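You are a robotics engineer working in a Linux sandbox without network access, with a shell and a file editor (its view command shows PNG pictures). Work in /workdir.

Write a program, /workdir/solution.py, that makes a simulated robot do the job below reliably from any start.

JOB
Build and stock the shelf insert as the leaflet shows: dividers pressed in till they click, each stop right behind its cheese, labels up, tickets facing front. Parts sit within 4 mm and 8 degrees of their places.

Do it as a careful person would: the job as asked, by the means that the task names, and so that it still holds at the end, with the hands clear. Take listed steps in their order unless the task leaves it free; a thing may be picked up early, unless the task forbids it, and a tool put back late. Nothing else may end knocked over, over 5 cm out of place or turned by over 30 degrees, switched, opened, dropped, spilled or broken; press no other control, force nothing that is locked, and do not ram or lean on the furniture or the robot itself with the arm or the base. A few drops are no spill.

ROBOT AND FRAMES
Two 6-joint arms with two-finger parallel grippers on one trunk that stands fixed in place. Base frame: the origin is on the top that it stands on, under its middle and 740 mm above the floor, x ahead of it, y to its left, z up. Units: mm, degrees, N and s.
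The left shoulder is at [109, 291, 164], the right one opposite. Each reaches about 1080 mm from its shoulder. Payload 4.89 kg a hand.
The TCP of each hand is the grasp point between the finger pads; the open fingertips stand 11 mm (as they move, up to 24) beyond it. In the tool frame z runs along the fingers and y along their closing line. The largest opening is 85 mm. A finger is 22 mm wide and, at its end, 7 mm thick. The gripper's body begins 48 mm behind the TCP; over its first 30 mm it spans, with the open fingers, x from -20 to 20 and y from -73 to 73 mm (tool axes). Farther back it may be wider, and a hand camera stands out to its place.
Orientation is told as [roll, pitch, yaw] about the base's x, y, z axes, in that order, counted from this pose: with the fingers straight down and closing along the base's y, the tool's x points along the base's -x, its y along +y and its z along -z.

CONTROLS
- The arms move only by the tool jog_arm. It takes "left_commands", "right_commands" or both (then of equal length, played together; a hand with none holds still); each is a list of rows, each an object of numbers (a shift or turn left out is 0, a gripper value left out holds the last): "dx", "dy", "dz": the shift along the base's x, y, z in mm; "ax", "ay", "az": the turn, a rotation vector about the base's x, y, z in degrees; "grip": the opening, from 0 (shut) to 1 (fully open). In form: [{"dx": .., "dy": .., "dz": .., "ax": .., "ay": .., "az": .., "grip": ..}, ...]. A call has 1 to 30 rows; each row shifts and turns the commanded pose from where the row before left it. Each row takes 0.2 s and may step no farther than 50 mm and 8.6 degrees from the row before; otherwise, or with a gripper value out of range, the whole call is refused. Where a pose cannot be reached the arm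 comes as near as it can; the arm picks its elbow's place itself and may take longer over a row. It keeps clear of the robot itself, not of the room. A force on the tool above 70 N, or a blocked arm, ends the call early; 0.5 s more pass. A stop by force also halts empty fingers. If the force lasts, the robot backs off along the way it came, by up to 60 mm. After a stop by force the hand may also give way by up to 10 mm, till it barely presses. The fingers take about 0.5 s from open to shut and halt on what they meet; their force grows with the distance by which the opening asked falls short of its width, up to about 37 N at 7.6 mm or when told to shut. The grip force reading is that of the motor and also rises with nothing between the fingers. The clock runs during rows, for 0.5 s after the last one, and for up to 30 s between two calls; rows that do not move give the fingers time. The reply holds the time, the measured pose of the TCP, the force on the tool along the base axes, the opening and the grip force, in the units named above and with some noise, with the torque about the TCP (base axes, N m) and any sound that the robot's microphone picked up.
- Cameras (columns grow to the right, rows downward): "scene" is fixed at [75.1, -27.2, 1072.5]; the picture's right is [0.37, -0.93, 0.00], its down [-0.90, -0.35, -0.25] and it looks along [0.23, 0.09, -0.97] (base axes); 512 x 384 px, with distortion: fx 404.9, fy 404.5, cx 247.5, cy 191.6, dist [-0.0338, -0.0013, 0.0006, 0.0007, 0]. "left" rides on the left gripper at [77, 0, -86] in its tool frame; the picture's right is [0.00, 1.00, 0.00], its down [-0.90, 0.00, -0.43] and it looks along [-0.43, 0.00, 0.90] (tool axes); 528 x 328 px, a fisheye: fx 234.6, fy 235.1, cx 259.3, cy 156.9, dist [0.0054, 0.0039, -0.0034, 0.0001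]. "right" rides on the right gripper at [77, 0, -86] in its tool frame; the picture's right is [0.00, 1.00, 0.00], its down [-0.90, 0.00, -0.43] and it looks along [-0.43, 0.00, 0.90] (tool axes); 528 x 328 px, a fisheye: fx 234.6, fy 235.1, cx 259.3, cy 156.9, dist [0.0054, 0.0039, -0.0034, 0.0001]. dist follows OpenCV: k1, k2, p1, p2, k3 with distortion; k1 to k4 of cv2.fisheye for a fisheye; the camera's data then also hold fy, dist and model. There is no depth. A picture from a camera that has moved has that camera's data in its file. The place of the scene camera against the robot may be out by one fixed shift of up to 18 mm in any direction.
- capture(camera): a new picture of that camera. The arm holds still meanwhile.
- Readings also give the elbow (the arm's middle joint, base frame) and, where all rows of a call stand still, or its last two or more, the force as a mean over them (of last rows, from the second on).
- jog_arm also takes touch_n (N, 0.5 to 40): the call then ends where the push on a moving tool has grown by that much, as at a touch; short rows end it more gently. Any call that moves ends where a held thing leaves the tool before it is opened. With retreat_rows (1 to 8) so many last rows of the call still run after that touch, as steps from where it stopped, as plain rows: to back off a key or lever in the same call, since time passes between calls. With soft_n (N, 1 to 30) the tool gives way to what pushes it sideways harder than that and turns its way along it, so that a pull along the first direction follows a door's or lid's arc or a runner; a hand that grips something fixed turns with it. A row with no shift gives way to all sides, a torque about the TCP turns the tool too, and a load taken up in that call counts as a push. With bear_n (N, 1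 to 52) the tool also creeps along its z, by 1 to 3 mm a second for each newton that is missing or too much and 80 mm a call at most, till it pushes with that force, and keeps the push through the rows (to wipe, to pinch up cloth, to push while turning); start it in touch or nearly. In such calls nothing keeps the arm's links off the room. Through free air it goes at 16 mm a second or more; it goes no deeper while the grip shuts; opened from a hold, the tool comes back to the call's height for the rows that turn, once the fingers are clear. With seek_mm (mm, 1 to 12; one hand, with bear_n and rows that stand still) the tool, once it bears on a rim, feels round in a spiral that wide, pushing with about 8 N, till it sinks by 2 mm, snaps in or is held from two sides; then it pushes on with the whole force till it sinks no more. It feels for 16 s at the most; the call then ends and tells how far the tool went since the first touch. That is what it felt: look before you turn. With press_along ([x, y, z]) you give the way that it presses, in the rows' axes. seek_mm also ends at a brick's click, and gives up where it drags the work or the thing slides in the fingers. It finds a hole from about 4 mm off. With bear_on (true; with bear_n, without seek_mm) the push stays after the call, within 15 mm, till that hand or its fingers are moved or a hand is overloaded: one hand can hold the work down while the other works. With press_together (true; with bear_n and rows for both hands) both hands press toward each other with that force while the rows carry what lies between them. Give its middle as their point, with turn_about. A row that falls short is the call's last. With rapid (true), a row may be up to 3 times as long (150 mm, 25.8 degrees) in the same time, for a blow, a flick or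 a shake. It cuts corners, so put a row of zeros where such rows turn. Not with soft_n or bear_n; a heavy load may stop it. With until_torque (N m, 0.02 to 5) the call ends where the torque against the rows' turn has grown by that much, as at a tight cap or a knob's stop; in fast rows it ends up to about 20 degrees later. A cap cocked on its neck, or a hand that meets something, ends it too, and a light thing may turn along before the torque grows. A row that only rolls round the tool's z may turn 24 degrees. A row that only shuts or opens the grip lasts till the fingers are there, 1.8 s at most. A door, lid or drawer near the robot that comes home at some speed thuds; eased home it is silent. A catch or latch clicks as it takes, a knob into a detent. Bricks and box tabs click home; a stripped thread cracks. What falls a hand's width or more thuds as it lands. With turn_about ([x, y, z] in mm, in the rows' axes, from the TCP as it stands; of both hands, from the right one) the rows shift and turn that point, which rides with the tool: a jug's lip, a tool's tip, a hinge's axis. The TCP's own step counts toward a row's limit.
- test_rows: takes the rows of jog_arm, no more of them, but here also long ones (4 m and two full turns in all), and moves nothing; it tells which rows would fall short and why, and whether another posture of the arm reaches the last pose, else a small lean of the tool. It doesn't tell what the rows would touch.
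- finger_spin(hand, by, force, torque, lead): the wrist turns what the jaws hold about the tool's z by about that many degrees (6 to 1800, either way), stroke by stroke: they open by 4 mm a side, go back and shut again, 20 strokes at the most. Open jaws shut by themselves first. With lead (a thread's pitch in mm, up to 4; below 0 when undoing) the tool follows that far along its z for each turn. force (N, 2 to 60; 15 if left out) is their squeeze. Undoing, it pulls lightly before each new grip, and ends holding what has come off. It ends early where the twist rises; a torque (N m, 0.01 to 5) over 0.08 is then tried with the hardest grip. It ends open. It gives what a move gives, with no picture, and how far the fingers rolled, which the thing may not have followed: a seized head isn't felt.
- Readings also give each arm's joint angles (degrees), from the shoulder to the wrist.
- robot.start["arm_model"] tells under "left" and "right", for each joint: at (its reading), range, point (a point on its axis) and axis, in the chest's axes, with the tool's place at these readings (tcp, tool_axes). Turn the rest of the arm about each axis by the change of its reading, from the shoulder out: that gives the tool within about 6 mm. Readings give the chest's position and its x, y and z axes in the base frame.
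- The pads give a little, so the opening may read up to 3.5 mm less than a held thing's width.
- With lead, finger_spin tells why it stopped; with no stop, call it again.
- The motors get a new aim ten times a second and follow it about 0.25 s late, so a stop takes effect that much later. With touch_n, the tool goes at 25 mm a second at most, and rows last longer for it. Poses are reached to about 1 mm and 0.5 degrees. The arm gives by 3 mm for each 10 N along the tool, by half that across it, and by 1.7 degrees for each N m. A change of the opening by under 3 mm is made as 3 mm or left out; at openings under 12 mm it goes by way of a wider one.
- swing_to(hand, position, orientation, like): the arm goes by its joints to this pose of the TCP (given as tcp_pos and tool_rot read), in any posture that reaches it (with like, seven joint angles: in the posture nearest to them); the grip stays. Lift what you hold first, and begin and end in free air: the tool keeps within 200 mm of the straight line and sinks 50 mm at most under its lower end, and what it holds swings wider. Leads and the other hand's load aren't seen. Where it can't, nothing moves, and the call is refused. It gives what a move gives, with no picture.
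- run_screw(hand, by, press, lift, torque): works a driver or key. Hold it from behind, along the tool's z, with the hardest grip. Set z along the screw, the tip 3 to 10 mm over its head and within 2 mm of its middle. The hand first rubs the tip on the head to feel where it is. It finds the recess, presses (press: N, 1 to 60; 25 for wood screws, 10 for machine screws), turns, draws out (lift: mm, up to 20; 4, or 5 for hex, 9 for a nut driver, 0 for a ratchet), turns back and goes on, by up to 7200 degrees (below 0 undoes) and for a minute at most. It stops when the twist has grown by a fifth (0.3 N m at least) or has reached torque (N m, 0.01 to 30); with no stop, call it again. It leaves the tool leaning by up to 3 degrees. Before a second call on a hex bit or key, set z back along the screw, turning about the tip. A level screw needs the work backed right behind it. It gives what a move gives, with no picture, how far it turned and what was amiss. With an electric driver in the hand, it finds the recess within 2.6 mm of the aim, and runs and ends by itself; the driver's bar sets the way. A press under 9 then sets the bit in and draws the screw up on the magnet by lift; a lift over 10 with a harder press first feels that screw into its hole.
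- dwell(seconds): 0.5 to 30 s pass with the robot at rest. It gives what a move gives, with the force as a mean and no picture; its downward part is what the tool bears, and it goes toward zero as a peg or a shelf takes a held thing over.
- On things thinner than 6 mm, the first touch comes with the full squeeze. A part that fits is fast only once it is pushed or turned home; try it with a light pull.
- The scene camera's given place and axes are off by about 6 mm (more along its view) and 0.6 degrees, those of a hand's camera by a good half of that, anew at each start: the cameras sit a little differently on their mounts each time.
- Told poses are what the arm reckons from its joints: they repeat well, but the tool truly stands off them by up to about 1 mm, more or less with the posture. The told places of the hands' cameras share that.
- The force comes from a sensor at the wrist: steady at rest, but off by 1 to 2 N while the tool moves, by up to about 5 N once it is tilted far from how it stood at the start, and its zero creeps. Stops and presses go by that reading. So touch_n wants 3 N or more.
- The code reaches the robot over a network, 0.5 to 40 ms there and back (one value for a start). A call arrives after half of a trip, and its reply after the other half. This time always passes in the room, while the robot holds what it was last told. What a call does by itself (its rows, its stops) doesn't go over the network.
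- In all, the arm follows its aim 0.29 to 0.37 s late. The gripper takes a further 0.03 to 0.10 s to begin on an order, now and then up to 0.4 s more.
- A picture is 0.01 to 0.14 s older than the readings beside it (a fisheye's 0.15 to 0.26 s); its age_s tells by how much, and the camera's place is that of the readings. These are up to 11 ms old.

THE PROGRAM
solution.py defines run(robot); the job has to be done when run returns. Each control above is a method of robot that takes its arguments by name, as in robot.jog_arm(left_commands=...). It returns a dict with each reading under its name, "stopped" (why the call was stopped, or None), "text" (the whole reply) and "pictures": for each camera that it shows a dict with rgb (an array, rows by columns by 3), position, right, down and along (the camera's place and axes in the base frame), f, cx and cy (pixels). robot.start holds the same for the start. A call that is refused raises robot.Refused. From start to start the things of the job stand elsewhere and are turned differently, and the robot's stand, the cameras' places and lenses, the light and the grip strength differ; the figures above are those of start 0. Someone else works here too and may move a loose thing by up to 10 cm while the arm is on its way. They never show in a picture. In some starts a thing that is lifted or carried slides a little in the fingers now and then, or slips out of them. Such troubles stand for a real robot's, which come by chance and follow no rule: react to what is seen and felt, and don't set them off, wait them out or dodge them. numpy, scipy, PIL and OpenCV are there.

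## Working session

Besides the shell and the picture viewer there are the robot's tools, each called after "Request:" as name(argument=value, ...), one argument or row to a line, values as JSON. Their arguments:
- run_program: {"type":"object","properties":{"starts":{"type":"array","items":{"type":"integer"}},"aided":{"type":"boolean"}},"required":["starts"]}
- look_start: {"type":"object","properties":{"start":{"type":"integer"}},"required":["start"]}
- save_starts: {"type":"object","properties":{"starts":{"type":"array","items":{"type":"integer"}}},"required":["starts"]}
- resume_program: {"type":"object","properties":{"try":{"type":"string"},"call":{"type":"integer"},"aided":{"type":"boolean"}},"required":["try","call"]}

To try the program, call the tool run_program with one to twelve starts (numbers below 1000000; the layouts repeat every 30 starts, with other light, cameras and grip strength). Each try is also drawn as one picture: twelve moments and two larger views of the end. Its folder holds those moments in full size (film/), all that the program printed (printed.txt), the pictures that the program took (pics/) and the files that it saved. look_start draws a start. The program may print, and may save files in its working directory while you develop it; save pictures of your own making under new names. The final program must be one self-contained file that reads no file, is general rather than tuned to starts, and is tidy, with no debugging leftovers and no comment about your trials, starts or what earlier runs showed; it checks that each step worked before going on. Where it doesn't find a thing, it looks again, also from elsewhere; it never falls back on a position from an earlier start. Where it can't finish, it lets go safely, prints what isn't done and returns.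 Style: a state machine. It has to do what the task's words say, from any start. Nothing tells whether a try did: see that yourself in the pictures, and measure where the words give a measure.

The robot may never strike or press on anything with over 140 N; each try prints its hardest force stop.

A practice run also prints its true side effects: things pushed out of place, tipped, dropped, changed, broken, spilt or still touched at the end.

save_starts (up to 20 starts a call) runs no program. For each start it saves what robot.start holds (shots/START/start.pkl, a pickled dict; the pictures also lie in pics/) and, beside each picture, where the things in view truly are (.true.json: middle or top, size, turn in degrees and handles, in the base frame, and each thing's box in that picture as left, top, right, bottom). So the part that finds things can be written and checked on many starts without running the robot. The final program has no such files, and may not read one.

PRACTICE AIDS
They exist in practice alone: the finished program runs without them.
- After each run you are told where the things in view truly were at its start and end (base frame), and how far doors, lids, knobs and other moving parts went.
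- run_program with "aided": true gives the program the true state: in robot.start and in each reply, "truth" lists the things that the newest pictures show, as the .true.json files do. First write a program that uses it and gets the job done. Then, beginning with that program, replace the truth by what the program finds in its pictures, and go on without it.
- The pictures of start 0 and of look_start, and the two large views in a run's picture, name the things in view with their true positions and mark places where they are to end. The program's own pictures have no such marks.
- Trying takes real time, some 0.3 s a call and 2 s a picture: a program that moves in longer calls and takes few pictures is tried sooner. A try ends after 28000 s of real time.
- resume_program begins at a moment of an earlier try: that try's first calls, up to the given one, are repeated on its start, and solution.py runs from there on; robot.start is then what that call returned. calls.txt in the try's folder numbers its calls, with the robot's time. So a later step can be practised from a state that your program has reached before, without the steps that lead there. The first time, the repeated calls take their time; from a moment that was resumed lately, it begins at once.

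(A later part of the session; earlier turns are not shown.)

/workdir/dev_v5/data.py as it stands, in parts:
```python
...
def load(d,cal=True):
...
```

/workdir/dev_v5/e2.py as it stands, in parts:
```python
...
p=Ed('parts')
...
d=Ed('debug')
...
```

Request:
run_program(
  starts=[200,201,202,203,204,205,206,207,208,209,210,211],
)

```text
start 200: the program ran to its end; ended at 654 s after 393 calls; force stops 0; side effects: none; picture: runs/030_start200/film.png
truly, at the start (base frame, mm): lane stop middle [466.0, 224.0, 40.0], turned -79.0 degrees; colby ticket middle [427.0, 147.0, 27.0], turned -79.0 degrees; colby block middle [426.0, -435.0, 30.0], turned -87.0 degrees; lane stop middle [479.0, 157.0, 40.0], turned -79.0 degrees; havarti ticket middle [440.0, 80.0, 27.0], turned -79.0 degrees; havarti block middle [379.0, -294.0, 30.0], turned -2.0 degrees; lane stop middle [491.0, 90.0, 40.0], turned -79.0 degrees; pesto jack ticket middle [415.0, 214.0, 27.0], turned -79.0 degrees; pesto jack block middle [496.0, -187.0, 30.0], turned 128.0 degrees; lane divider middle [291.0, 221.0, 29.0], turned -104.0 degrees; lane divider middle [282.0, 184.0, 29.0], turned -104.0 degrees; lane divider middle [273.0, 147.0, 29.0], turned -104.0 degrees; lane divider middle [264.0, 110.0, 29.0], turned -104.0 degrees; shelf insert leaflet middle [666.0, -196.0, 133.0], turned -87.0 degrees; tag rack middle [453.0, 152.0, 9.0], turned -79.0 degrees; shelf deck middle [344.0, -90.0, 13.0], turned -90.0 degrees
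truly, at the end (base frame, mm): lane stop middle [373.0, -26.0, 41.0], turned -90.0 degrees; colby ticket middle [270.0, -26.0, 28.0], turned -90.0 degrees; colby block middle [331.0, -26.0, 48.0], turned 0.0 degrees; lane stop middle [398.0, -90.0, 41.0], turned -90.0 degrees; havarti ticket middle [269.0, -90.0, 28.0], turned -90.0 degrees; havarti block middle [344.0, -90.0, 48.0], turned 0.0 degrees; lane stop middle [348.0, -154.0, 41.0], turned -90.0 degrees; pesto jack ticket middle [271.0, -153.0, 28.0], turned -90.0 degrees; pesto jack block middle [320.0, -154.0, 48.0], turned -180.0 degrees; lane divider middle [355.0, 6.0, 30.0], turned -90.0 degrees; lane divider middle [355.0, -58.0, 30.0], turned -90.0 degrees; lane divider middle [355.0, -122.0, 30.0], turned -90.0 degrees; lane divider middle [355.0, -186.0, 30.0], turned -90.0 degrees; shelf deck middle [344.0, -90.0, 13.0], turned -90.0 degrees; divider rack middle [277.0, 166.0, 8.0], turned -104.0 degrees; tag rack middle [453.0, 152.0, 9.0], turned -79.0 degrees
The shelf insert is built and stocked.

start 201: the program ran to its end; ended at 647 s after 396 calls; force stops 0; side effects: none; picture: runs/030_start201/film.png
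truly, at the start (base frame, mm): lane stop middle [443.0, 206.0, 40.0], turned -83.0 degrees; colby ticket middle [400.0, 132.0, 27.0], turned -83.0 degrees; colby block middle [454.0, -365.0, 30.0], turned 1.0 degrees; lane stop middle [451.0, 138.0, 40.0], turned -83.0 degrees; havarti ticket middle [408.0, 64.0, 27.0], turned -83.0 degrees; havarti block middle [377.0, -441.0, 30.0], turned -3.0 degrees; lane stop middle [460.0, 71.0, 40.0], turned -83.0 degrees; pesto jack ticket middle [391.0, 199.0, 27.0], turned -83.0 degrees; pesto jack block middle [479.0, -245.0, 30.0], turned -24.0 degrees; lane divider middle [225.0, 168.0, 29.0], turned -64.0 degrees; lane divider middle [241.0, 134.0, 29.0], turned -64.0 degrees; lane divider middle [258.0, 100.0, 29.0], turned -64.0 degrees; lane divider middle [275.0, 66.0, 29.0], turned -64.0 degrees; shelf insert leaflet middle [674.0, -246.0, 133.0], turned -91.0 degrees; shelf deck middle [344.0, -140.0, 13.0], turned -90.0 degrees; tag rack middle [426.0, 135.0, 9.0], turned -83.0 degrees
truly, at the end (base frame, mm): lane stop middle [373.0, -76.0, 41.0], turned -90.0 degrees; colby ticket middle [270.0, -77.0, 28.0], turned -90.0 degrees; colby block middle [333.0, -76.0, 48.0], turned 0.0 degrees; lane stop middle [399.0, -140.0, 41.0], turned -90.0 degrees; havarti ticket middle [270.0, -141.0, 28.0], turned -90.0 degrees; havarti block middle [345.0, -140.0, 48.0], turned 0.0 degrees; lane stop middle [348.0, -204.0, 41.0], turned -90.0 degrees; pesto jack ticket middle [271.0, -204.0, 28.0], turned -90.0 degrees; pesto jack block middle [319.0, -205.0, 48.0], turned -1.0 degrees; lane divider middle [355.0, -44.0, 30.0], turned -90.0 degrees; lane divider middle [355.0, -108.0, 30.0], turned -90.0 degrees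; lane divider middle [355.0, -172.0, 30.0], turned -90.0 degrees; lane divider middle [355.0, -236.0, 30.0], turned -90.0 degrees; shelf deck middle [344.0, -140.0, 13.0], turned -90.0 degrees; divider rack middle [250.0, 117.0, 8.0], turned -64.0 degrees; shelf insert leaflet middle [674.0, -246.0, 133.0], turned -91.0 degrees
The shelf insert is built and stocked.

start 202: the program ran to its end; ended at 741 s after 424 calls; force stops 0; side effects: none; picture: runs/030_start202/film.png
truly, at the start (base frame, mm): lane stop middle [479.0, 271.0, 40.0], turned -72.0 degrees; colby ticket middle [451.0, 190.0, 27.0], turned -72.0 degrees; colby block middle [262.0, -273.0, 30.0], turned -34.0 degrees; lane stop middle [500.0, 206.0, 40.0], turned -72.0 degrees; havarti ticket middle [472.0, 126.0, 27.0], turned -72.0 degrees; havarti block middle [214.0, -422.0, 30.0], turned -13.0 degrees; lane stop middle [521.0, 142.0, 40.0], turned -72.0 degrees; pesto jack ticket middle [430.0, 255.0, 27.0], turned -72.0 degrees; pesto jack block middle [440.0, -495.0, 30.0], turned 149.0 degrees; lane divider middle [286.0, 179.0, 29.0], turned -81.0 degrees; lane divider middle [291.0, 142.0, 29.0], turned -81.0 degrees; lane divider middle [297.0, 104.0, 29.0], turned -81.0 degrees; lane divider middle [303.0, 67.0, 29.0], turned -81.0 degrees; shelf insert leaflet middle [637.0, -197.0, 133.0], turned -85.0 degrees; tag rack middle [475.0, 198.0, 9.0], turned -72.0 degrees
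truly, at the end (base frame, mm): lane stop middle [373.0, -26.0, 41.0], turned -90.0 degrees; colby ticket middle [270.0, -27.0, 28.0], turned -90.0 degrees; colby block middle [332.0, -27.0, 48.0], turned 0.0 degrees; lane stop middle [398.0, -90.0, 41.0], turned -90.0 degrees; havarti ticket middle [269.0, -90.0, 28.0], turned -90.0 degrees; havarti block middle [344.0, -91.0, 48.0], turned 180.0 degrees; lane stop middle [348.0, -153.0, 41.0], turned -90.0 degrees; pesto jack ticket middle [270.0, -154.0, 28.0], turned -90.0 degrees; pesto jack block middle [321.0, -154.0, 48.0], turned 180.0 degrees; lane divider middle [355.0, 6.0, 30.0], turned -90.0 degrees; lane divider middle [355.0, -58.0, 30.0], turned -90.0 degrees; lane divider middle [355.0, -122.0, 30.0], turned -90.0 degrees; lane divider middle [355.0, -186.0, 30.0], turned -90.0 degrees; shelf deck middle [344.0, -90.0, 13.0], turned -90.0 degrees; divider rack middle [294.0, 123.0, 8.0], turned -81.0 degrees; shelf insert leaflet middle [637.0, -197.0, 133.0], turned -85.0 degrees
The shelf insert is built and stocked.

start 203: the program ran to its end; ended at 747 s after 437 calls; force stops 0; side effects: none; picture: runs/030_start203/film.png
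truly, at the start (base frame, mm): lane stop middle [525.0, 143.0, 40.0], turned -93.0 degrees; colby ticket middle [469.0, 78.0, 27.0], turned -93.0 degrees; colby block middle [227.0, -406.0, 30.0], turned 10.0 degrees; lane stop middle [521.0, 75.0, 40.0], turned -93.0 degrees; havarti ticket middle [466.0, 10.0, 27.0], turned -93.0 degrees; havarti block middle [500.0, -188.0, 30.0], turned -56.0 degrees; lane stop middle [517.0, 7.0, 40.0], turned -93.0 degrees; pesto jack ticket middle [473.0, 145.0, 27.0], turned -93.0 degrees; pesto jack block middle [446.0, -298.0, 30.0], turned -130.0 degrees; lane divider middle [314.0, 193.0, 29.0], turned -99.0 degrees; lane divider middle [309.0, 155.0, 29.0], turned -99.0 degrees; lane divider middle [303.0, 117.0, 29.0], turned -99.0 degrees; lane divider middle [298.0, 80.0, 29.0], turned -99.0 degrees; shelf insert leaflet middle [675.0, -189.0, 133.0], turned -91.0 degrees; shelf deck middle [344.0, -140.0, 13.0], turned -90.0 degrees; tag rack middle [495.0, 76.0, 9.0], turned -93.0 degrees
truly, at the end (base frame, mm): lane stop middle [373.0, -76.0, 41.0], turned -90.0 degrees; colby ticket middle [270.0, -76.0, 28.0], turned -90.0 degrees; colby block middle [331.0, -75.0, 48.0], turned -180.0 degrees; lane stop middle [398.0, -140.0, 41.0], turned -90.0 degrees; havarti ticket middle [270.0, -140.0, 28.0], turned -90.0 degrees; havarti block middle [344.0, -139.0, 48.0], turned 0.0 degrees; lane stop middle [348.0, -204.0, 41.0], turned -90.0 degrees; pesto jack ticket middle [270.0, -204.0, 28.0], turned -90.0 degrees; pesto jack block middle [320.0, -204.0, 48.0], turned 180.0 degrees; lane divider middle [355.0, -44.0, 30.0], turned -90.0 degrees; lane divider middle [355.0, -108.0, 30.0], turned -90.0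 degrees; lane divider middle [355.0, -172.0, 30.0], turned -90.0 degrees; lane divider middle [355.0, -236.0, 30.0], turned -90.0 degrees; shelf deck middle [344.0, -140.0, 13.0], turned -90.0 degrees; shelf insert leaflet middle [675.0, -189.0, 133.0], turned -91.0 degrees; tag rack middle [493.0, 76.0, 9.0], turned -93.0 degrees
The shelf insert is built and stocked.

start 204: the program ran to its end; ended at 661 s after 403 calls; force stops 0; side effects: none; picture: runs/030_start204/film.png
truly, at the start (base frame, mm): lane stop middle [543.0, 184.0, 40.0], turned -120.0 degrees; colby ticket middle [464.0, 151.0, 27.0], turned -120.0 degrees; colby block middle [400.0, -481.0, 30.0], turned -25.0 degrees; lane stop middle [509.0, 125.0, 40.0], turned -120.0 degrees; havarti ticket middle [430.0, 92.0, 27.0], turned -120.0 degrees; havarti block middle [484.0, -329.0, 30.0], turned 125.0 degrees; lane stop middle [475.0, 66.0, 40.0], turned -120.0 degrees; pesto jack ticket middle [498.0, 210.0, 27.0], turned -120.0 degrees; pesto jack block middle [172.0, -268.0, 30.0], turned 128.0 degrees; lane divider middle [246.0, 180.0, 29.0], turned -86.0 degrees; lane divider middle [249.0, 142.0, 29.0], turned -86.0 degrees; lane divider middle [252.0, 104.0, 29.0], turned -86.0 degrees; lane divider middle [254.0, 66.0, 29.0], turned -86.0 degrees; shelf insert leaflet middle [672.0, -240.0, 133.0], turned -91.0 degrees; tag rack middle [486.0, 138.0, 9.0], turned -120.0 degrees; shelf deck middle [344.0, -140.0, 13.0], turned -90.0 degrees
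truly, at the end (base frame, mm): lane stop middle [373.0, -76.0, 41.0], turned -90.0 degrees; colby ticket middle [270.0, -77.0, 28.0], turned -90.0 degrees; colby block middle [331.0, -76.0, 48.0], turned 0.0 degrees; lane stop middle [398.0, -141.0, 41.0], turned -90.0 degrees; havarti ticket middle [271.0, -141.0, 28.0], turned -90.0 degrees; havarti block middle [345.0, -141.0, 48.0], turned 180.0 degrees; lane stop middle [348.0, -204.0, 41.0], turned -90.0 degrees; pesto jack ticket middle [271.0, -204.0, 28.0], turned -90.0 degrees; pesto jack block middle [319.0, -206.0, 48.0], turned 180.0 degrees; lane divider middle [355.0, -44.0, 30.0], turned -90.0 degrees; lane divider middle [355.0, -108.0, 30.0], turned -90.0 degrees; lane divider middle [355.0, -172.0, 30.0], turned -90.0 degrees; lane divider middle [355.0, -236.0, 30.0], turned -90.0 degrees; shelf deck middle [344.0, -140.0, 13.0], turned -90.0 degrees; shelf insert leaflet middle [672.0, -240.0, 133.0], turned -91.0 degrees; divider rack middle [250.0, 122.0, 8.0], turned -86.0 degrees
The shelf insert is built and stocked.

start 205: the program ran to its end; ended at 670 s after 399 calls; force stops 0; side effects: none; picture: runs/030_start205/film.png
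truly, at the start (base frame, mm): lane stop middle [504.0, 329.0, 40.0], turned -86.0 degrees; colby ticket middle [456.0, 257.0, 27.0], turned -86.0 degrees; colby block middle [354.0, -213.0, 30.0], turned -94.0 degrees; lane stop middle [508.0, 261.0, 40.0], turned -86.0 degrees; havarti ticket middle [461.0, 190.0, 27.0], turned -86.0 degrees; havarti block middle [442.0, -288.0, 30.0], turned -93.0 degrees; lane stop middle [512.0, 193.0, 40.0], turned -86.0 degrees; pesto jack ticket middle [452.0, 325.0, 27.0], turned -86.0 degrees; pesto jack block middle [187.0, -222.0, 30.0], turned -61.0 degrees; lane divider middle [293.0, 254.0, 29.0], turned -106.0 degrees; lane divider middle [283.0, 218.0, 29.0], turned -106.0 degrees; lane divider middle [272.0, 181.0, 29.0], turned -106.0 degrees; lane divider middle [261.0, 145.0, 29.0], turned -106.0 degrees; shelf deck middle [344.0, -40.0, 13.0], turned -90.0 degrees; tag rack middle [482.0, 259.0, 9.0], turned -86.0 degrees; divider rack middle [277.0, 200.0, 8.0], turned -106.0 degrees
truly, at the end (base frame, mm): lane stop middle [372.0, 24.0, 41.0], turned -90.0 degrees; colby ticket middle [269.0, 24.0, 28.0], turned -90.0 degrees; colby block middle [331.0, 24.0, 48.0], turned -180.0 degrees; lane stop middle [397.0, -40.0, 41.0], turned -90.0 degrees; havarti ticket middle [269.0, -40.0, 28.0], turned -90.0 degrees; havarti block middle [343.0, -40.0, 48.0], turned -180.0 degrees; lane stop middle [348.0, -104.0, 41.0], turned -90.0 degrees; pesto jack ticket middle [270.0, -104.0, 28.0], turned -90.0 degrees; pesto jack block middle [317.0, -104.0, 48.0], turned 0.0 degrees; lane divider middle [354.0, 56.0, 30.0], turned -90.0 degrees; lane divider middle [354.0, -8.0, 30.0], turned -90.0 degrees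; lane divider middle [354.0, -72.0, 30.0], turned -90.0 degrees; lane divider middle [355.0, -136.0, 30.0], turned -90.0 degrees; shelf deck middle [343.0, -40.0, 13.0], turned -90.0 degrees; divider rack middle [277.0, 199.0, 8.0], turned -106.0 degrees; shelf insert leaflet middle [642.0, -216.0, 133.0], turned -97.0 degrees
The shelf insert is built and stocked.

start 206: the program ran to its end; ended at 753 s after 515 calls; force stops 0; side effects: none; picture: runs/030_start206/film.png
truly, at the start (base frame, mm): lane stop middle [532.0, 137.0, 40.0], turned -95.0 degrees; colby ticket middle [475.0, 74.0, 27.0], turned -95.0 degrees; colby block middle [492.0, -164.0, 30.0], turned 151.0 degrees; lane stop middle [527.0, 69.0, 40.0], turned -95.0 degrees; havarti ticket middle [469.0, 6.0, 27.0], turned -95.0 degrees; havarti block middle [438.0, -326.0, 30.0], turned -156.0 degrees; lane stop middle [521.0, 2.0, 40.0], turned -95.0 degrees; pesto jack ticket middle [480.0, 141.0, 27.0], turned -95.0 degrees; pesto jack block middle [178.0, -474.0, 30.0], turned 54.0 degrees; lane divider middle [228.0, 142.0, 29.0], turned -75.0 degrees; lane divider middle [237.0, 105.0, 29.0], turned -75.0 degrees; lane divider middle [247.0, 69.0, 29.0], turned -75.0 degrees; lane divider middle [257.0, 32.0, 29.0], turned -75.0 degrees; shelf insert leaflet middle [674.0, -221.0, 133.0], turned -87.0 degrees; tag rack middle [501.0, 72.0, 9.0], turned -95.0 degrees; shelf deck middle [344.0, -140.0, 13.0], turned -90.0 degrees
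truly, at the end (base frame, mm): lane stop middle [373.0, -76.0, 41.0], turned -90.0 degrees; colby ticket middle [269.0, -77.0, 28.0], turned -90.0 degrees; colby block middle [331.0, -75.0, 48.0], turned -179.0 degrees; lane stop middle [398.0, -140.0, 41.0], turned -90.0 degrees; havarti ticket middle [271.0, -140.0, 28.0], turned -90.0 degrees; havarti block middle [344.0, -139.0, 48.0], turned -180.0 degrees; lane stop middle [348.0, -204.0, 41.0], turned -90.0 degrees; pesto jack ticket middle [270.0, -204.0, 28.0], turned -90.0 degrees; pesto jack block middle [319.0, -205.0, 48.0], turned -1.0 degrees; lane divider middle [355.0, -44.0, 30.0], turned -90.0 degrees; lane divider middle [355.0, -108.0, 30.0], turned -90.0 degrees; lane divider middle [355.0, -172.0, 30.0], turned -90.0 degrees; lane divider middle [355.0, -236.0, 30.0], turned -90.0 degrees; shelf deck middle [344.0, -140.0, 13.0], turned -90.0 degrees; divider rack middle [242.0, 88.0, 8.0], turned -75.0 degrees; tag rack middle [499.0, 72.0, 9.0], turned -95.0 degrees
The shelf insert is built and stocked.

start 207: the program ran to its end; ended at 725 s after 415 calls; force stops 0; side effects: none; picture: runs/030_start207/film.png
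truly, at the start (base frame, mm): lane stop middle [519.0, 224.0, 40.0], turned -72.0 degrees; colby ticket middle [490.0, 144.0, 27.0], turned -72.0 degrees; colby block middle [279.0, -411.0, 30.0], turned -24.0 degrees; lane stop middle [540.0, 159.0, 40.0], turned -72.0 degrees; havarti ticket middle [511.0, 79.0, 27.0], turned -72.0 degrees; havarti block middle [476.0, -239.0, 30.0], turned 86.0 degrees; lane stop middle [561.0, 94.0, 40.0], turned -72.0 degrees; pesto jack ticket middle [470.0, 208.0, 27.0], turned -72.0 degrees; pesto jack block middle [404.0, -372.0, 30.0], turned 3.0 degrees; lane divider middle [277.0, 141.0, 29.0], turned -55.0 degrees; lane divider middle [299.0, 109.0, 29.0], turned -55.0 degrees; lane divider middle [320.0, 78.0, 29.0], turned -55.0 degrees; lane divider middle [342.0, 47.0, 29.0], turned -55.0 degrees; shelf insert leaflet middle [658.0, -249.0, 133.0], turned -93.0 degrees; tag rack middle [515.0, 151.0, 9.0], turned -72.0 degrees; shelf deck middle [344.0, -140.0, 13.0], turned -90.0 degrees
truly, at the end (base frame, mm): lane stop middle [372.0, -75.0, 41.0], turned -90.0 degrees; colby ticket middle [269.0, -76.0, 28.0], turned -90.0 degrees; colby block middle [330.0, -75.0, 48.0], turned 0.0 degrees; lane stop middle [398.0, -139.0, 41.0], turned -90.0 degrees; havarti ticket middle [270.0, -140.0, 28.0], turned -90.0 degrees; havarti block middle [344.0, -140.0, 48.0], turned 1.0 degrees; lane stop middle [348.0, -204.0, 41.0], turned -90.0 degrees; pesto jack ticket middle [270.0, -203.0, 28.0], turned -90.0 degrees; pesto jack block middle [319.0, -204.0, 48.0], turned -1.0 degrees; lane divider middle [354.0, -44.0, 30.0], turned -90.0 degrees; lane divider middle [354.0, -108.0, 30.0], turned -90.0 degrees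; lane divider middle [355.0, -172.0, 30.0], turned -90.0 degrees; lane divider middle [355.0, -236.0, 30.0], turned -90.0 degrees; shelf deck middle [344.0, -140.0, 13.0], turned -90.0 degrees; divider rack middle [309.0, 94.0, 8.0], turned -55.0 degrees; shelf insert leaflet middle [658.0, -249.0, 133.0], turned -93.0 degrees
The shelf insert is built and stocked.

start 208: the program ran to its end; ended at 733 s after 412 calls; force stops 0; side effects: none; picture: runs/030_start208/film.png
truly, at the start (base frame, mm): lane stop middle [482.0, 172.0, 40.0], turned -75.0 degrees; colby ticket middle [450.0, 93.0, 27.0], turned -75.0 degrees; colby block middle [219.0, -415.0, 30.0], turned 179.0 degrees; lane stop middle [500.0, 106.0, 40.0], turned -75.0 degrees; havarti ticket middle [468.0, 27.0, 27.0], turned -75.0 degrees; havarti block middle [481.0, -437.0, 30.0], turned -47.0 degrees; lane stop middle [518.0, 41.0, 40.0], turned -75.0 degrees; pesto jack ticket middle [432.0, 158.0, 27.0], turned -75.0 degrees; pesto jack block middle [497.0, -163.0, 30.0], turned 60.0 degrees; lane divider middle [295.0, 158.0, 29.0], turned -122.0 degrees; lane divider middle [275.0, 126.0, 29.0], turned -122.0 degrees; lane divider middle [254.0, 94.0, 29.0], turned -122.0 degrees; lane divider middle [234.0, 62.0, 29.0], turned -122.0 degrees; shelf insert leaflet middle [681.0, -112.0, 133.0], turned -91.0 degrees; shelf deck middle [344.0, -140.0, 13.0], turned -90.0 degrees; tag rack middle [475.0, 100.0, 9.0], turned -75.0 degrees
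truly, at the end (base frame, mm): lane stop middle [372.0, -76.0, 41.0], turned -90.0 degrees; colby ticket middle [269.0, -76.0, 28.0], turned -90.0 degrees; colby block middle [330.0, -75.0, 48.0], turned 0.0 degrees; lane stop middle [398.0, -140.0, 41.0], turned -90.0 degrees; havarti ticket middle [269.0, -140.0, 28.0], turned -90.0 degrees; havarti block middle [344.0, -139.0, 48.0], turned 0.0 degrees; lane stop middle [348.0, -203.0, 41.0], turned -90.0 degrees; pesto jack ticket middle [271.0, -203.0, 28.0], turned -90.0 degrees; pesto jack block middle [319.0, -204.0, 48.0], turned 0.0 degrees; lane divider middle [354.0, -43.0, 30.0], turned -90.0 degrees; lane divider middle [354.0, -107.0, 30.0], turned -90.0 degrees; lane divider middle [355.0, -171.0, 30.0], turned -90.0 degrees; lane divider middle [355.0, -235.0, 30.0], turned -90.0 degrees; shelf deck middle [344.0, -139.0, 13.0], turned -90.0 degrees; divider rack middle [265.0, 110.0, 8.0], turned -122.0 degrees; shelf insert leaflet middle [681.0, -112.0, 133.0], turned -91.0 degrees
The shelf insert is built and stocked.

start 209: the program ran to its end; ended at 739 s after 429 calls; force stops 0; side effects: none; picture: runs/030_start209/film.png
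truly, at the start (base frame, mm): lane stop middle [385.0, 270.0, 40.0], turned -58.0 degrees; colby ticket middle [377.0, 185.0, 27.0], turned -58.0 degrees; colby block middle [139.0, -227.0, 30.0], turned -12.0 degrees; lane stop middle [421.0, 212.0, 40.0], turned -58.0 degrees; havarti ticket middle [414.0, 127.0, 27.0], turned -58.0 degrees; havarti block middle [352.0, -247.0, 30.0], turned 63.0 degrees; lane stop middle [458.0, 155.0, 40.0], turned -58.0 degrees; pesto jack ticket middle [341.0, 242.0, 27.0], turned -58.0 degrees; pesto jack block middle [249.0, -239.0, 30.0], turned 174.0 degrees; lane divider middle [175.0, 269.0, 29.0], turned -101.0 degrees; lane divider middle [168.0, 231.0, 29.0], turned -101.0 degrees; lane divider middle [160.0, 194.0, 29.0], turned -101.0 degrees; lane divider middle [153.0, 157.0, 29.0], turned -101.0 degrees; tag rack middle [399.0, 198.0, 9.0], turned -58.0 degrees; shelf deck middle [294.0, -40.0, 13.0], turned -90.0 degrees; shelf insert leaflet middle [548.0, -187.0, 133.0], turned -87.0 degrees
truly, at the end (base frame, mm): lane stop middle [323.0, 26.0, 41.0], turned -90.0 degrees; colby ticket middle [220.0, 24.0, 28.0], turned -90.0 degrees; colby block middle [281.0, 25.0, 48.0], turned 1.0 degrees; lane stop middle [348.0, -38.0, 41.0], turned -90.0 degrees; havarti ticket middle [219.0, -40.0, 28.0], turned -90.0 degrees; havarti block middle [295.0, -39.0, 48.0], turned 1.0 degrees; lane stop middle [299.0, -103.0, 41.0], turned -89.0 degrees; pesto jack ticket middle [221.0, -103.0, 28.0], turned -89.0 degrees; pesto jack block middle [270.0, -103.0, 48.0], turned 0.0 degrees; lane divider middle [305.0, 57.0, 30.0], turned -90.0 degrees; lane divider middle [305.0, -7.0, 30.0], turned -90.0 degrees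; lane divider middle [305.0, -71.0, 30.0], turned -90.0 degrees; lane divider middle [306.0, -135.0, 30.0], turned -90.0 degrees; shelf deck middle [294.0, -39.0, 13.0], turned -90.0 degrees; shelf insert leaflet middle [548.0, -187.0, 133.0], turned -87.0 degrees; tag rack middle [398.0, 198.0, 9.0], turned -58.0 degrees
The shelf insert is built and stocked.

start 210: the program ran to its end; ended at 941 s after 588 calls; force stops 0; side effects: none; picture: runs/030_start210/film.png
truly, at the start (base frame, mm): lane stop middle [410.0, 297.0, 40.0], turned -73.0 degrees; colby ticket middle [380.0, 217.0, 27.0], turned -73.0 degrees; colby block middle [259.0, -302.0, 30.0], turned 56.0 degrees; lane stop middle [429.0, 232.0, 40.0], turned -73.0 degrees; havarti ticket middle [399.0, 151.0, 27.0], turned -73.0 degrees; havarti block middle [456.0, -190.0, 30.0], turned 78.0 degrees; lane stop middle [449.0, 166.0, 40.0], turned -73.0 degrees; pesto jack ticket middle [360.0, 282.0, 27.0], turned -73.0 degrees; pesto jack block middle [190.0, -453.0, 30.0], turned 88.0 degrees; lane divider middle [209.0, 219.0, 29.0], turned -76.0 degrees; lane divider middle [218.0, 182.0, 29.0], turned -76.0 degrees; lane divider middle [227.0, 145.0, 29.0], turned -76.0 degrees; lane divider middle [236.0, 108.0, 29.0], turned -76.0 degrees; shelf insert leaflet middle [632.0, -154.0, 133.0], turned -91.0 degrees; tag rack middle [404.0, 224.0, 9.0], turned -73.0 degrees
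truly, at the end (base frame, mm): lane stop middle [322.0, -29.0, 41.0], turned -89.0 degrees; colby ticket middle [218.0, -29.0, 28.0], turned -90.0 degrees; colby block middle [280.0, -28.0, 48.0], turned 1.0 degrees; lane stop middle [348.0, -92.0, 41.0], turned -90.0 degrees; havarti ticket middle [219.0, -93.0, 28.0], turned -90.0 degrees; havarti block middle [295.0, -92.0, 48.0], turned 0.0 degrees; lane stop middle [298.0, -157.0, 41.0], turned -90.0 degrees; pesto jack ticket middle [220.0, -157.0, 28.0], turned -90.0 degrees; pesto jack block middle [270.0, -156.0, 48.0], turned 0.0 degrees; lane divider middle [304.0, 4.0, 30.0], turned -89.0 degrees; lane divider middle [305.0, -60.0, 30.0], turned -90.0 degrees; lane divider middle [305.0, -124.0, 30.0], turned -90.0 degrees; lane divider middle [306.0, -188.0, 30.0], turned -90.0 degrees; shelf deck middle [294.0, -92.0, 13.0], turned -90.0 degrees; divider rack middle [222.0, 164.0, 8.0], turned -77.0 degrees; shelf insert leaflet middle [632.0, -154.0, 133.0], turned -91.0 degrees
The shelf insert is built and stocked.

start 211: the program ran to its end; ended at 676 s after 401 calls; force stops 0; side effects: none; picture: runs/030_start211/film.png
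truly, at the start (base frame, mm): lane stop middle [429.0, 206.0, 40.0], turned -92.0 degrees; colby ticket middle [375.0, 139.0, 27.0], turned -92.0 degrees; colby block middle [435.0, -138.0, 30.0], turned 173.0 degrees; lane stop middle [427.0, 138.0, 40.0], turned -92.0 degrees; havarti ticket middle [373.0, 71.0, 27.0], turned -92.0 degrees; havarti block middle [291.0, -488.0, 30.0], turned -44.0 degrees; lane stop middle [425.0, 70.0, 40.0], turned -92.0 degrees; pesto jack ticket middle [377.0, 207.0, 27.0], turned -92.0 degrees; pesto jack block middle [338.0, -341.0, 30.0], turned -88.0 degrees; lane divider middle [186.0, 141.0, 29.0], turned -56.0 degrees; lane divider middle [208.0, 110.0, 29.0], turned -56.0 degrees; lane divider middle [229.0, 79.0, 29.0], turned -56.0 degrees; shelf insert leaflet middle [588.0, -238.0, 133.0], turned -89.0 degrees; tag rack middle [401.0, 139.0, 9.0], turned -92.0 degrees; shelf deck middle [294.0, -140.0, 13.0], turned -90.0 degrees
truly, at the end (base frame, mm): lane stop middle [323.0, -76.0, 41.0], turned -90.0 degrees; colby ticket middle [219.0, -76.0, 28.0], turned -90.0 degrees; colby block middle [281.0, -76.0, 48.0], turned -179.0 degrees; lane stop middle [348.0, -141.0, 41.0], turned -90.0 degrees; havarti ticket middle [219.0, -141.0, 28.0], turned -90.0 degrees; havarti block middle [294.0, -141.0, 48.0], turned 0.0 degrees; lane stop middle [298.0, -205.0, 41.0], turned -90.0 degrees; pesto jack ticket middle [220.0, -205.0, 28.0], turned -90.0 degrees; pesto jack block middle [269.0, -205.0, 48.0], turned -1.0 degrees; lane divider middle [305.0, -45.0, 30.0], turned -90.0 degrees; lane divider middle [305.0, -109.0, 30.0], turned -90.0 degrees; lane divider middle [305.0, -173.0, 30.0], turned -90.0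 degrees; lane divider middle [305.0, -237.0, 30.0], turned -90.0 degrees; shelf deck middle [294.0, -141.0, 13.0], turned -90.0 degrees; shelf insert leaflet middle [588.0, -238.0, 133.0], turned -89.0 degrees; divider rack middle [197.0, 125.0, 8.0], turned -56.0 degrees
The shelf insert is built and stocked.
```

```bash
cd /workdir; cp solution.py tmp/solution_clean_030.py; ls runs/030_start210 runs/030_start210/film; ls runs/030_start210/pics | wc -l; head -c 1500 runs/030_start210/calls.txt; echo; cat runs/030_start210/printed.txt | head; cat dev/chk.py; ls runs | tail -15
```

```text
runs/030_start210:
calls.txt
film
film.png
pics
printed.txt
solution.py

runs/030_start210/film:
00_0s.png
01_28s.png
02_91s.png
03_121s.png
04_155s.png
05_224s.png
06_284s.png
07_399s.png
08_496s.png
09_614s.png
10_854s.png
11_941s.png
214
1 1.7 s jog_arm
2 3.8 s jog_arm
3 5.1 s jog_arm
4 7.1 s jog_arm
5 13.8 s jog_arm
6 14.9 s jog_arm
7 14.9 s test_rows
8 18.4 s jog_arm
9 18.5 s capture
10 18.5 s test_rows
11 20.6 s jog_arm
12 20.7 s capture
13 20.7 s test_rows
14 22.8 s jog_arm
15 22.9 s capture
16 22.9 s test_rows
17 25.0 s jog_arm
18 25.1 s capture
19 28.5 s test_rows
20 31.8 s jog_arm
21 31.8 s capture
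22 31.9 s test_rows
23 35.6 s jog_arm
24 35.6 s capture
25 35.7 s test_rows
26 39.4 s jog_arm
27 39.4 s capture
28 59.3 s jog_arm
29 62.9 s jog_arm
30 70.5 s jog_arm
31 72.5 s jog_arm
32 79.3 s jog_arm
33 81.2 s jog_arm
34 85.1 s jog_arm
35 85.2 s test_rows
36 88.9 s jog_arm
37 88.9 s capture
38 89.0 s test_rows
39 91.5 s jog_arm
40 91.5 s capture
41 91.5 s test_rows
42 93.9 s jog_arm
43 93.9 s capture
44 94.0 s test_rows
45 97.7 s jog_arm
46 97.7 s capture
47 97.8 s test_rows
48 101.5 s jog_arm
49 101.5 s capture
50 102.4 s test_rows
51 106.0 s jog_arm
52 107.3 s jog_arm
53 108.6 s jog_arm
54 108.6 s capture
55 111.2 s jog_arm
56 111.2 s capture
57 114.0 s jog_arm
58 115.5 s jog_arm
59 116.8 s jog_arm
60 118.3 s jog_arm
61 121.1 s jog_arm
62 122.4 s jog_arm
63 122.4 s capture
64 124.2 s jog_arm
65 127.5 s jog_arm
66 129.0 s jog_arm
67 130.9 s jog_arm
68 132.2 s jog_arm
69 133.6 s jog_arm
70 133.6 s test_rows
71 137.3 s jog_arm
72 137.3 s capture
73 137.4 s test_rows
74 143.1 s jog_arm
75 143.2 s capture
76 143.6 s test_rows
77 146.7 s jog_arm
78 148.0 s jog_arm
79 149.3 s jog_arm
80 149.3 s capture
81 151.9
The shelf insert is built and stocked.
import sys,re,glob
# chk.py RUNPREFIX : one line per try from the logs
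for d in sorted(glob.glob('/workdir/runs/'+sys.argv[1]+'*')):
    L=open(d+'/log.txt').read()
    st=re.findall(r'(?m)^## (\w+)',L)
    print(d.split('/')[-1],'slips',re.findall(r'REAL SLIP (.*)',L),'forced',len(re.findall('FORCED',L)),{k:st.count(k) for k in ('locate','nudge','hand_over','put_aside','tamp','inspect') if st.count(k)},'feels',len(re.findall(r'(?m)^at ',L)),'cpu',re.findall(r'cpu (\d+)',L)[-1],'|',open(d+'/printed.txt').read().strip()[-150:].replace('\n',' / '))
029_start116
029_start120
029_start131
030_start200
030_start201
030_start202
030_start203
030_start204
030_start205
030_start206
030_start207
030_start208
030_start209
030_start210
030_start211
```

View /workdir/runs/030_start210/film.png

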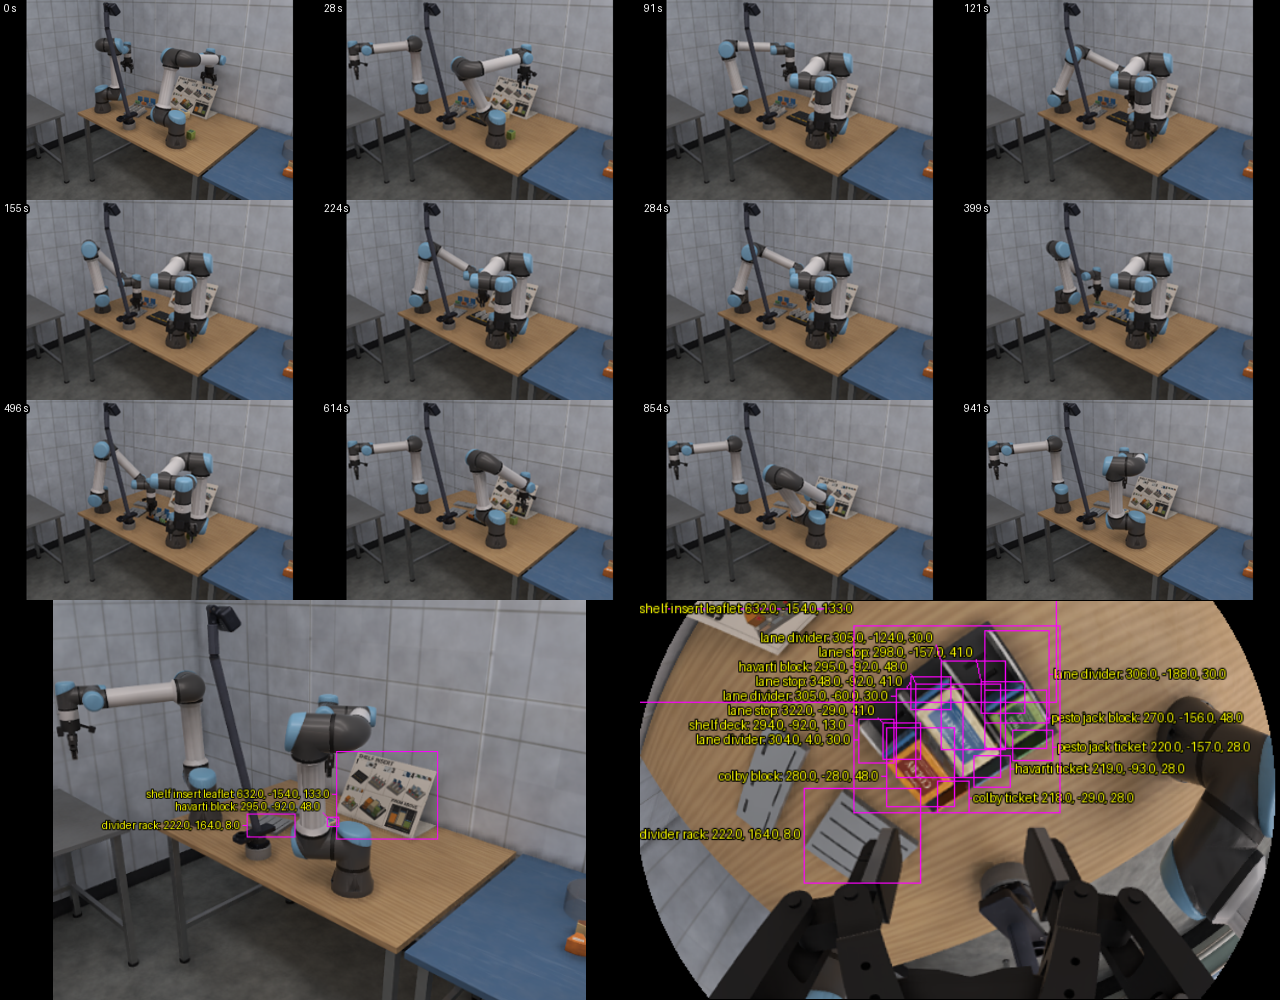

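```bash
cd /workdir; cat > tmp/meas030.py <<'EOF'
import numpy as np
# order: stop colby, ticket colby, colby, stop hav, ticket hav, havarti, stop pesto, ticket pesto, pesto, 4 dividers, deck  (x y z turn) as told after the run
D={
200:"373 -26 41 -90;270 -26 28 -90;331 -26 48 0;398 -90 41 -90;269 -90 28 -90;344 -90 48 0;348 -154 41 -90;271 -153 28 -90;320 -154 48 -180;355 6 30 -90;355 -58 30 -90;355 -122 30 -90;355 -186 30 -90;344 -90 13 -90",
201:"373 -76 41 -90;270 -77 28 -90;333 -76 48 0;399 -140 41 -90;270 -141 28 -90;345 -140 48 0;348 -204 41 -90;271 -204 28 -90;319 -205 48 -1;355 -44 30 -90;355 -108 30 -90;355 -172 30 -90;355 -236 30 -90;344 -140 13 -90",
202:"373 -26 41 -90;270 -27 28 -90;332 -27 48 0;398 -90 41 -90;269 -90 28 -90;344 -91 48 180;348 -153 41 -90;270 -154 28 -90;321 -154 48 180;355 6 30 -90;355 -58 30 -90;355 -122 30 -90;355 -186 30 -90;344 -90 13 -90",
203:"373 -76 41 -90;270 -76 28 -90;331 -75 48 -180;398 -140 41 -90;270 -140 28 -90;344 -139 48 0;348 -204 41 -90;270 -204 28 -90;320 -204 48 180;355 -44 30 -90;355 -108 30 -90;355 -172 30 -90;355 -236 30 -90;344 -140 13 -90",
204:"373 -76 41 -90;270 -77 28 -90;331 -76 48 0;398 -141 41 -90;271 -141 28 -90;345 -141 48 180;348 -204 41 -90;271 -204 28 -90;319 -206 48 180;355 -44 30 -90;355 -108 30 -90;355 -172 30 -90;355 -236 30 -90;344 -140 13 -90",
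205:"372 24 41 -90;269 24 28 -90;331 24 48 -180;397 -40 41 -90;269 -40 28 -90;343 -40 48 -180;348 -104 41 -90;270 -104 28 -90;317 -104 48 0;354 56 30 -90;354 -8 30 -90;354 -72 30 -90;355 -136 30 -90;343 -40 13 -90",
206:"373 -76 41 -90;269 -77 28 -90;331 -75 48 -179;398 -140 41 -90;271 -140 28 -90;344 -139 48 -180;348 -204 41 -90;270 -204 28 -90;319 -205 48 -1;355 -44 30 -90;355 -108 30 -90;355 -172 30 -90;355 -236 30 -90;344 -140 13 -90",
207:"372 -75 41 -90;269 -76 28 -90;330 -75 48 0;398 -139 41 -90;270 -140 28 -90;344 -140 48 1;348 -204 41 -90;270 -203 28 -90;319 -204 48 -1;354 -44 30 -90;354 -108 30 -90;355 -172 30 -90;355 -236 30 -90;344 -140 13 -90",
208:"372 -76 41 -90;269 -76 28 -90;330 -75 48 0;398 -140 41 -90;269 -140 28 -90;344 -139 48 0;348 -203 41 -90;271 -203 28 -90;319 -204 48 0;354 -43 30 -90;354 -107 30 -90;355 -171 30 -90;355 -235 30 -90;344 -139 13 -90",
209:"323 26 41 -90;220 24 28 -90;281 25 48 1;348 -38 41 -90;219 -40 28 -90;295 -39 48 1;299 -103 41 -89;221 -103 28 -89;270 -103 48 0;305 57 30 -90;305 -7 30 -90;305 -71 30 -90;306 -135 30 -90;294 -39 13 -90",
210:"322 -29 41 -89;218 -29 28 -90;280 -28 48 1;348 -92 41 -90;219 -93 28 -90;295 -92 48 0;298 -157 41 -90;220 -157 28 -90;270 -156 48 0;304 4 30 -89;305 -60 30 -90;305 -124 30 -90;306 -188 30 -90;294 -92 13 -90",
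211:"323 -76 41 -90;219 -76 28 -90;281 -76 48 -179;348 -141 41 -90;219 -141 28 -90;294 -141 48 0;298 -205 41 -90;220 -205 28 -90;269 -205 48 -1;305 -45 30 -90;305 -109 30 -90;305 -173 30 -90;305 -237 30 -90;294 -141 13 -90"}
T=np.array([[29,64,41,0],[-74,64,28,0],[-12.3,64,48,90],[54,0,41,0],[-74,0,28,0],[.2,0,48,90],[4,-64,41,0],[-74,-64,28,0],[-24.8,-64,48,90],[11,96,30,0],[11,32,30,0],[11,-32,30,0],[11,-96,30,0]])
for s,t in D.items():
    a=np.array([r.split() for r in t.split(';')],float); d=a[-1]; p=a[:-1]-[d[0],d[1],0,d[3]]
    e=np.linalg.norm(p[:,:3]-T[:,:3],axis=1); per=np.where(T[:,3]==90,180,360); ang=np.abs((p[:,3]-T[:,3]+per/2)%per-per/2)
    print(s,'worst mm %.1f'%e.max(),'worst deg %.0f'%ang.max(),'divider z',a[9:13,2])
EOF
python3 tmp/meas030.py; for s in $(seq 200 211); do echo $s $(ls runs/030_start$s/pics/*.png | wc -l) pics $(grep -c jog_arm runs/030_start$s/calls.txt) jogs $(cmp -s solution.py runs/030_start$s/solution.py && echo same-file); done; ls runs/030_start210/pics | grep png | tr '\n' ' '; cat runs/030_start210/pics/$(ls runs/030_start210/pics | grep json | sed -n 20p)
```

```text
200 worst mm 1.4 worst deg 0 divider z [30. 30. 30. 30.]
201 worst mm 1.3 worst deg 1 divider z [30. 30. 30. 30.]
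202 worst mm 1.8 worst deg 0 divider z [30. 30. 30. 30.]
203 worst mm 1.2 worst deg 0 divider z [30. 30. 30. 30.]
204 worst mm 2.0 worst deg 0 divider z [30. 30. 30. 30.]
205 worst mm 1.2 worst deg 0 divider z [30. 30. 30. 30.]
206 worst mm 1.4 worst deg 1 divider z [30. 30. 30. 30.]
207 worst mm 2.0 worst deg 1 divider z [30. 30. 30. 30.]
208 worst mm 1.7 worst deg 0 divider z [30. 30. 30. 30.]
209 worst mm 1.4 worst deg 1 divider z [30. 30. 30. 30.]
210 worst mm 2.2 worst deg 1 divider z [30. 30. 30. 30.]
211 worst mm 1.4 worst deg 1 divider z [30. 30. 30. 30.]
200 83 pics 259 jogs same-file
201 83 pics 262 jogs same-file
202 88 pics 279 jogs same-file
203 89 pics 291 jogs same-file
204 83 pics 269 jogs same-file
205 83 pics 265 jogs same-file
206 94 pics 296 jogs same-file
207 83 pics 277 jogs same-file
208 83 pics 277 jogs same-file
209 89 pics 278 jogs same-file
210 107 pics 343 jogs same-file
211 83 pics 267 jogs same-file
000_left.png 000_right.png 000_scene.png 011_right.png 015_right.png 018_right.png 021_right.png 025_right.png 029_right.png 032_right.png 046_left.png 050_left.png 053_left.png 057_left.png 060_left.png 066_left.png 068_left.png 077_left.png 088_left.png 091_left.png 097_left.png 099_left.png 108_left.png 118_left.png 122_left.png 127_left.png 129_left.png 137_left.png 147_left.png 151_left.png 156_left.png 158_left.png 166_left.png 175_left.png 178_left.png 184_left.png 186_left.png 194_left.png 202_left.png 206_left.png 211_left.png 213_left.png 221_left.png 230_left.png 233_left.png 238_left.png 240_left.png 248_left.png 257_left.png 260_left.png 265_left.png 267_left.png 275_left.png 288_left.png 291_left.png 296_left.png 298_left.png 306_left.png 314_left.png 318_left.png 323_left.png 325_left.png 332_left.png 345_left.png 348_left.png 421_right.png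 423_right.png 441_right.png 444_right.png 447_right.png 450_right.png 456_right.png 458_right.png 467_right.png 470_right.png 473_right.png 477_right.png 482_right.png 484_right.png 504_right.png 507_right.png 510_right.png 513_right.png 519_right.png 521_right.png 540_right.png 543_right.png 546_right.png 549_right.png 554_right.png 556_right.png 564_right.png 572_right.png 575_right.png 580_right.png 582_right.png 590_right.png 598_right.png 601_right.png 606_right.png 608_right.png 616_right.png 623_right.png 626_right.png 630_right.png 633_right.png 636_right.png {"position": [268.3, -286.3, 215.2], "right": [-0.9384, 0.3455, 0.0023], "down": [0.3121, 0.8448, 0.4346], "along": [0.1482, 0.4086, -0.9006], "f": 234.6, "cx": 259.3, "cy": 156.9, "fy": 235.1, "dist": [0.0054, 0.0039, -0.0034, 0.0001], "model": "fisheye", "age_s": 0.205}
```

```bash
cd /workdir; cat > tmp/ends.py <<'EOF'
import glob,json,cv2,numpy as np,sys
tiles=[]
for s in range(200,212):
    fs=sorted(glob.glob(f'runs/030_start{s}/pics/*.png'))[-3:]
    # of the three inspection pictures, take the one whose camera is most in front of the insert (smallest x)
    f=min(fs,key=lambda f: json.load(open(f[:-4]+'.json'))['position'][0])
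    im=cv2.imread(f)[10:250,130:400]; im=cv2.resize(im,None,fx=1.6,fy=1.6,interpolation=cv2.INTER_CUBIC)
    cv2.putText(im,str(s),(4,20),0,0.7,(0,255,255),2); tiles.append(im)
cv2.imwrite('tmp/ends030.png',np.vstack([np.hstack(tiles[i:i+4]) for i in (0,4,8)]))
EOF
python3 tmp/ends.py
```

```text
(no output)
```

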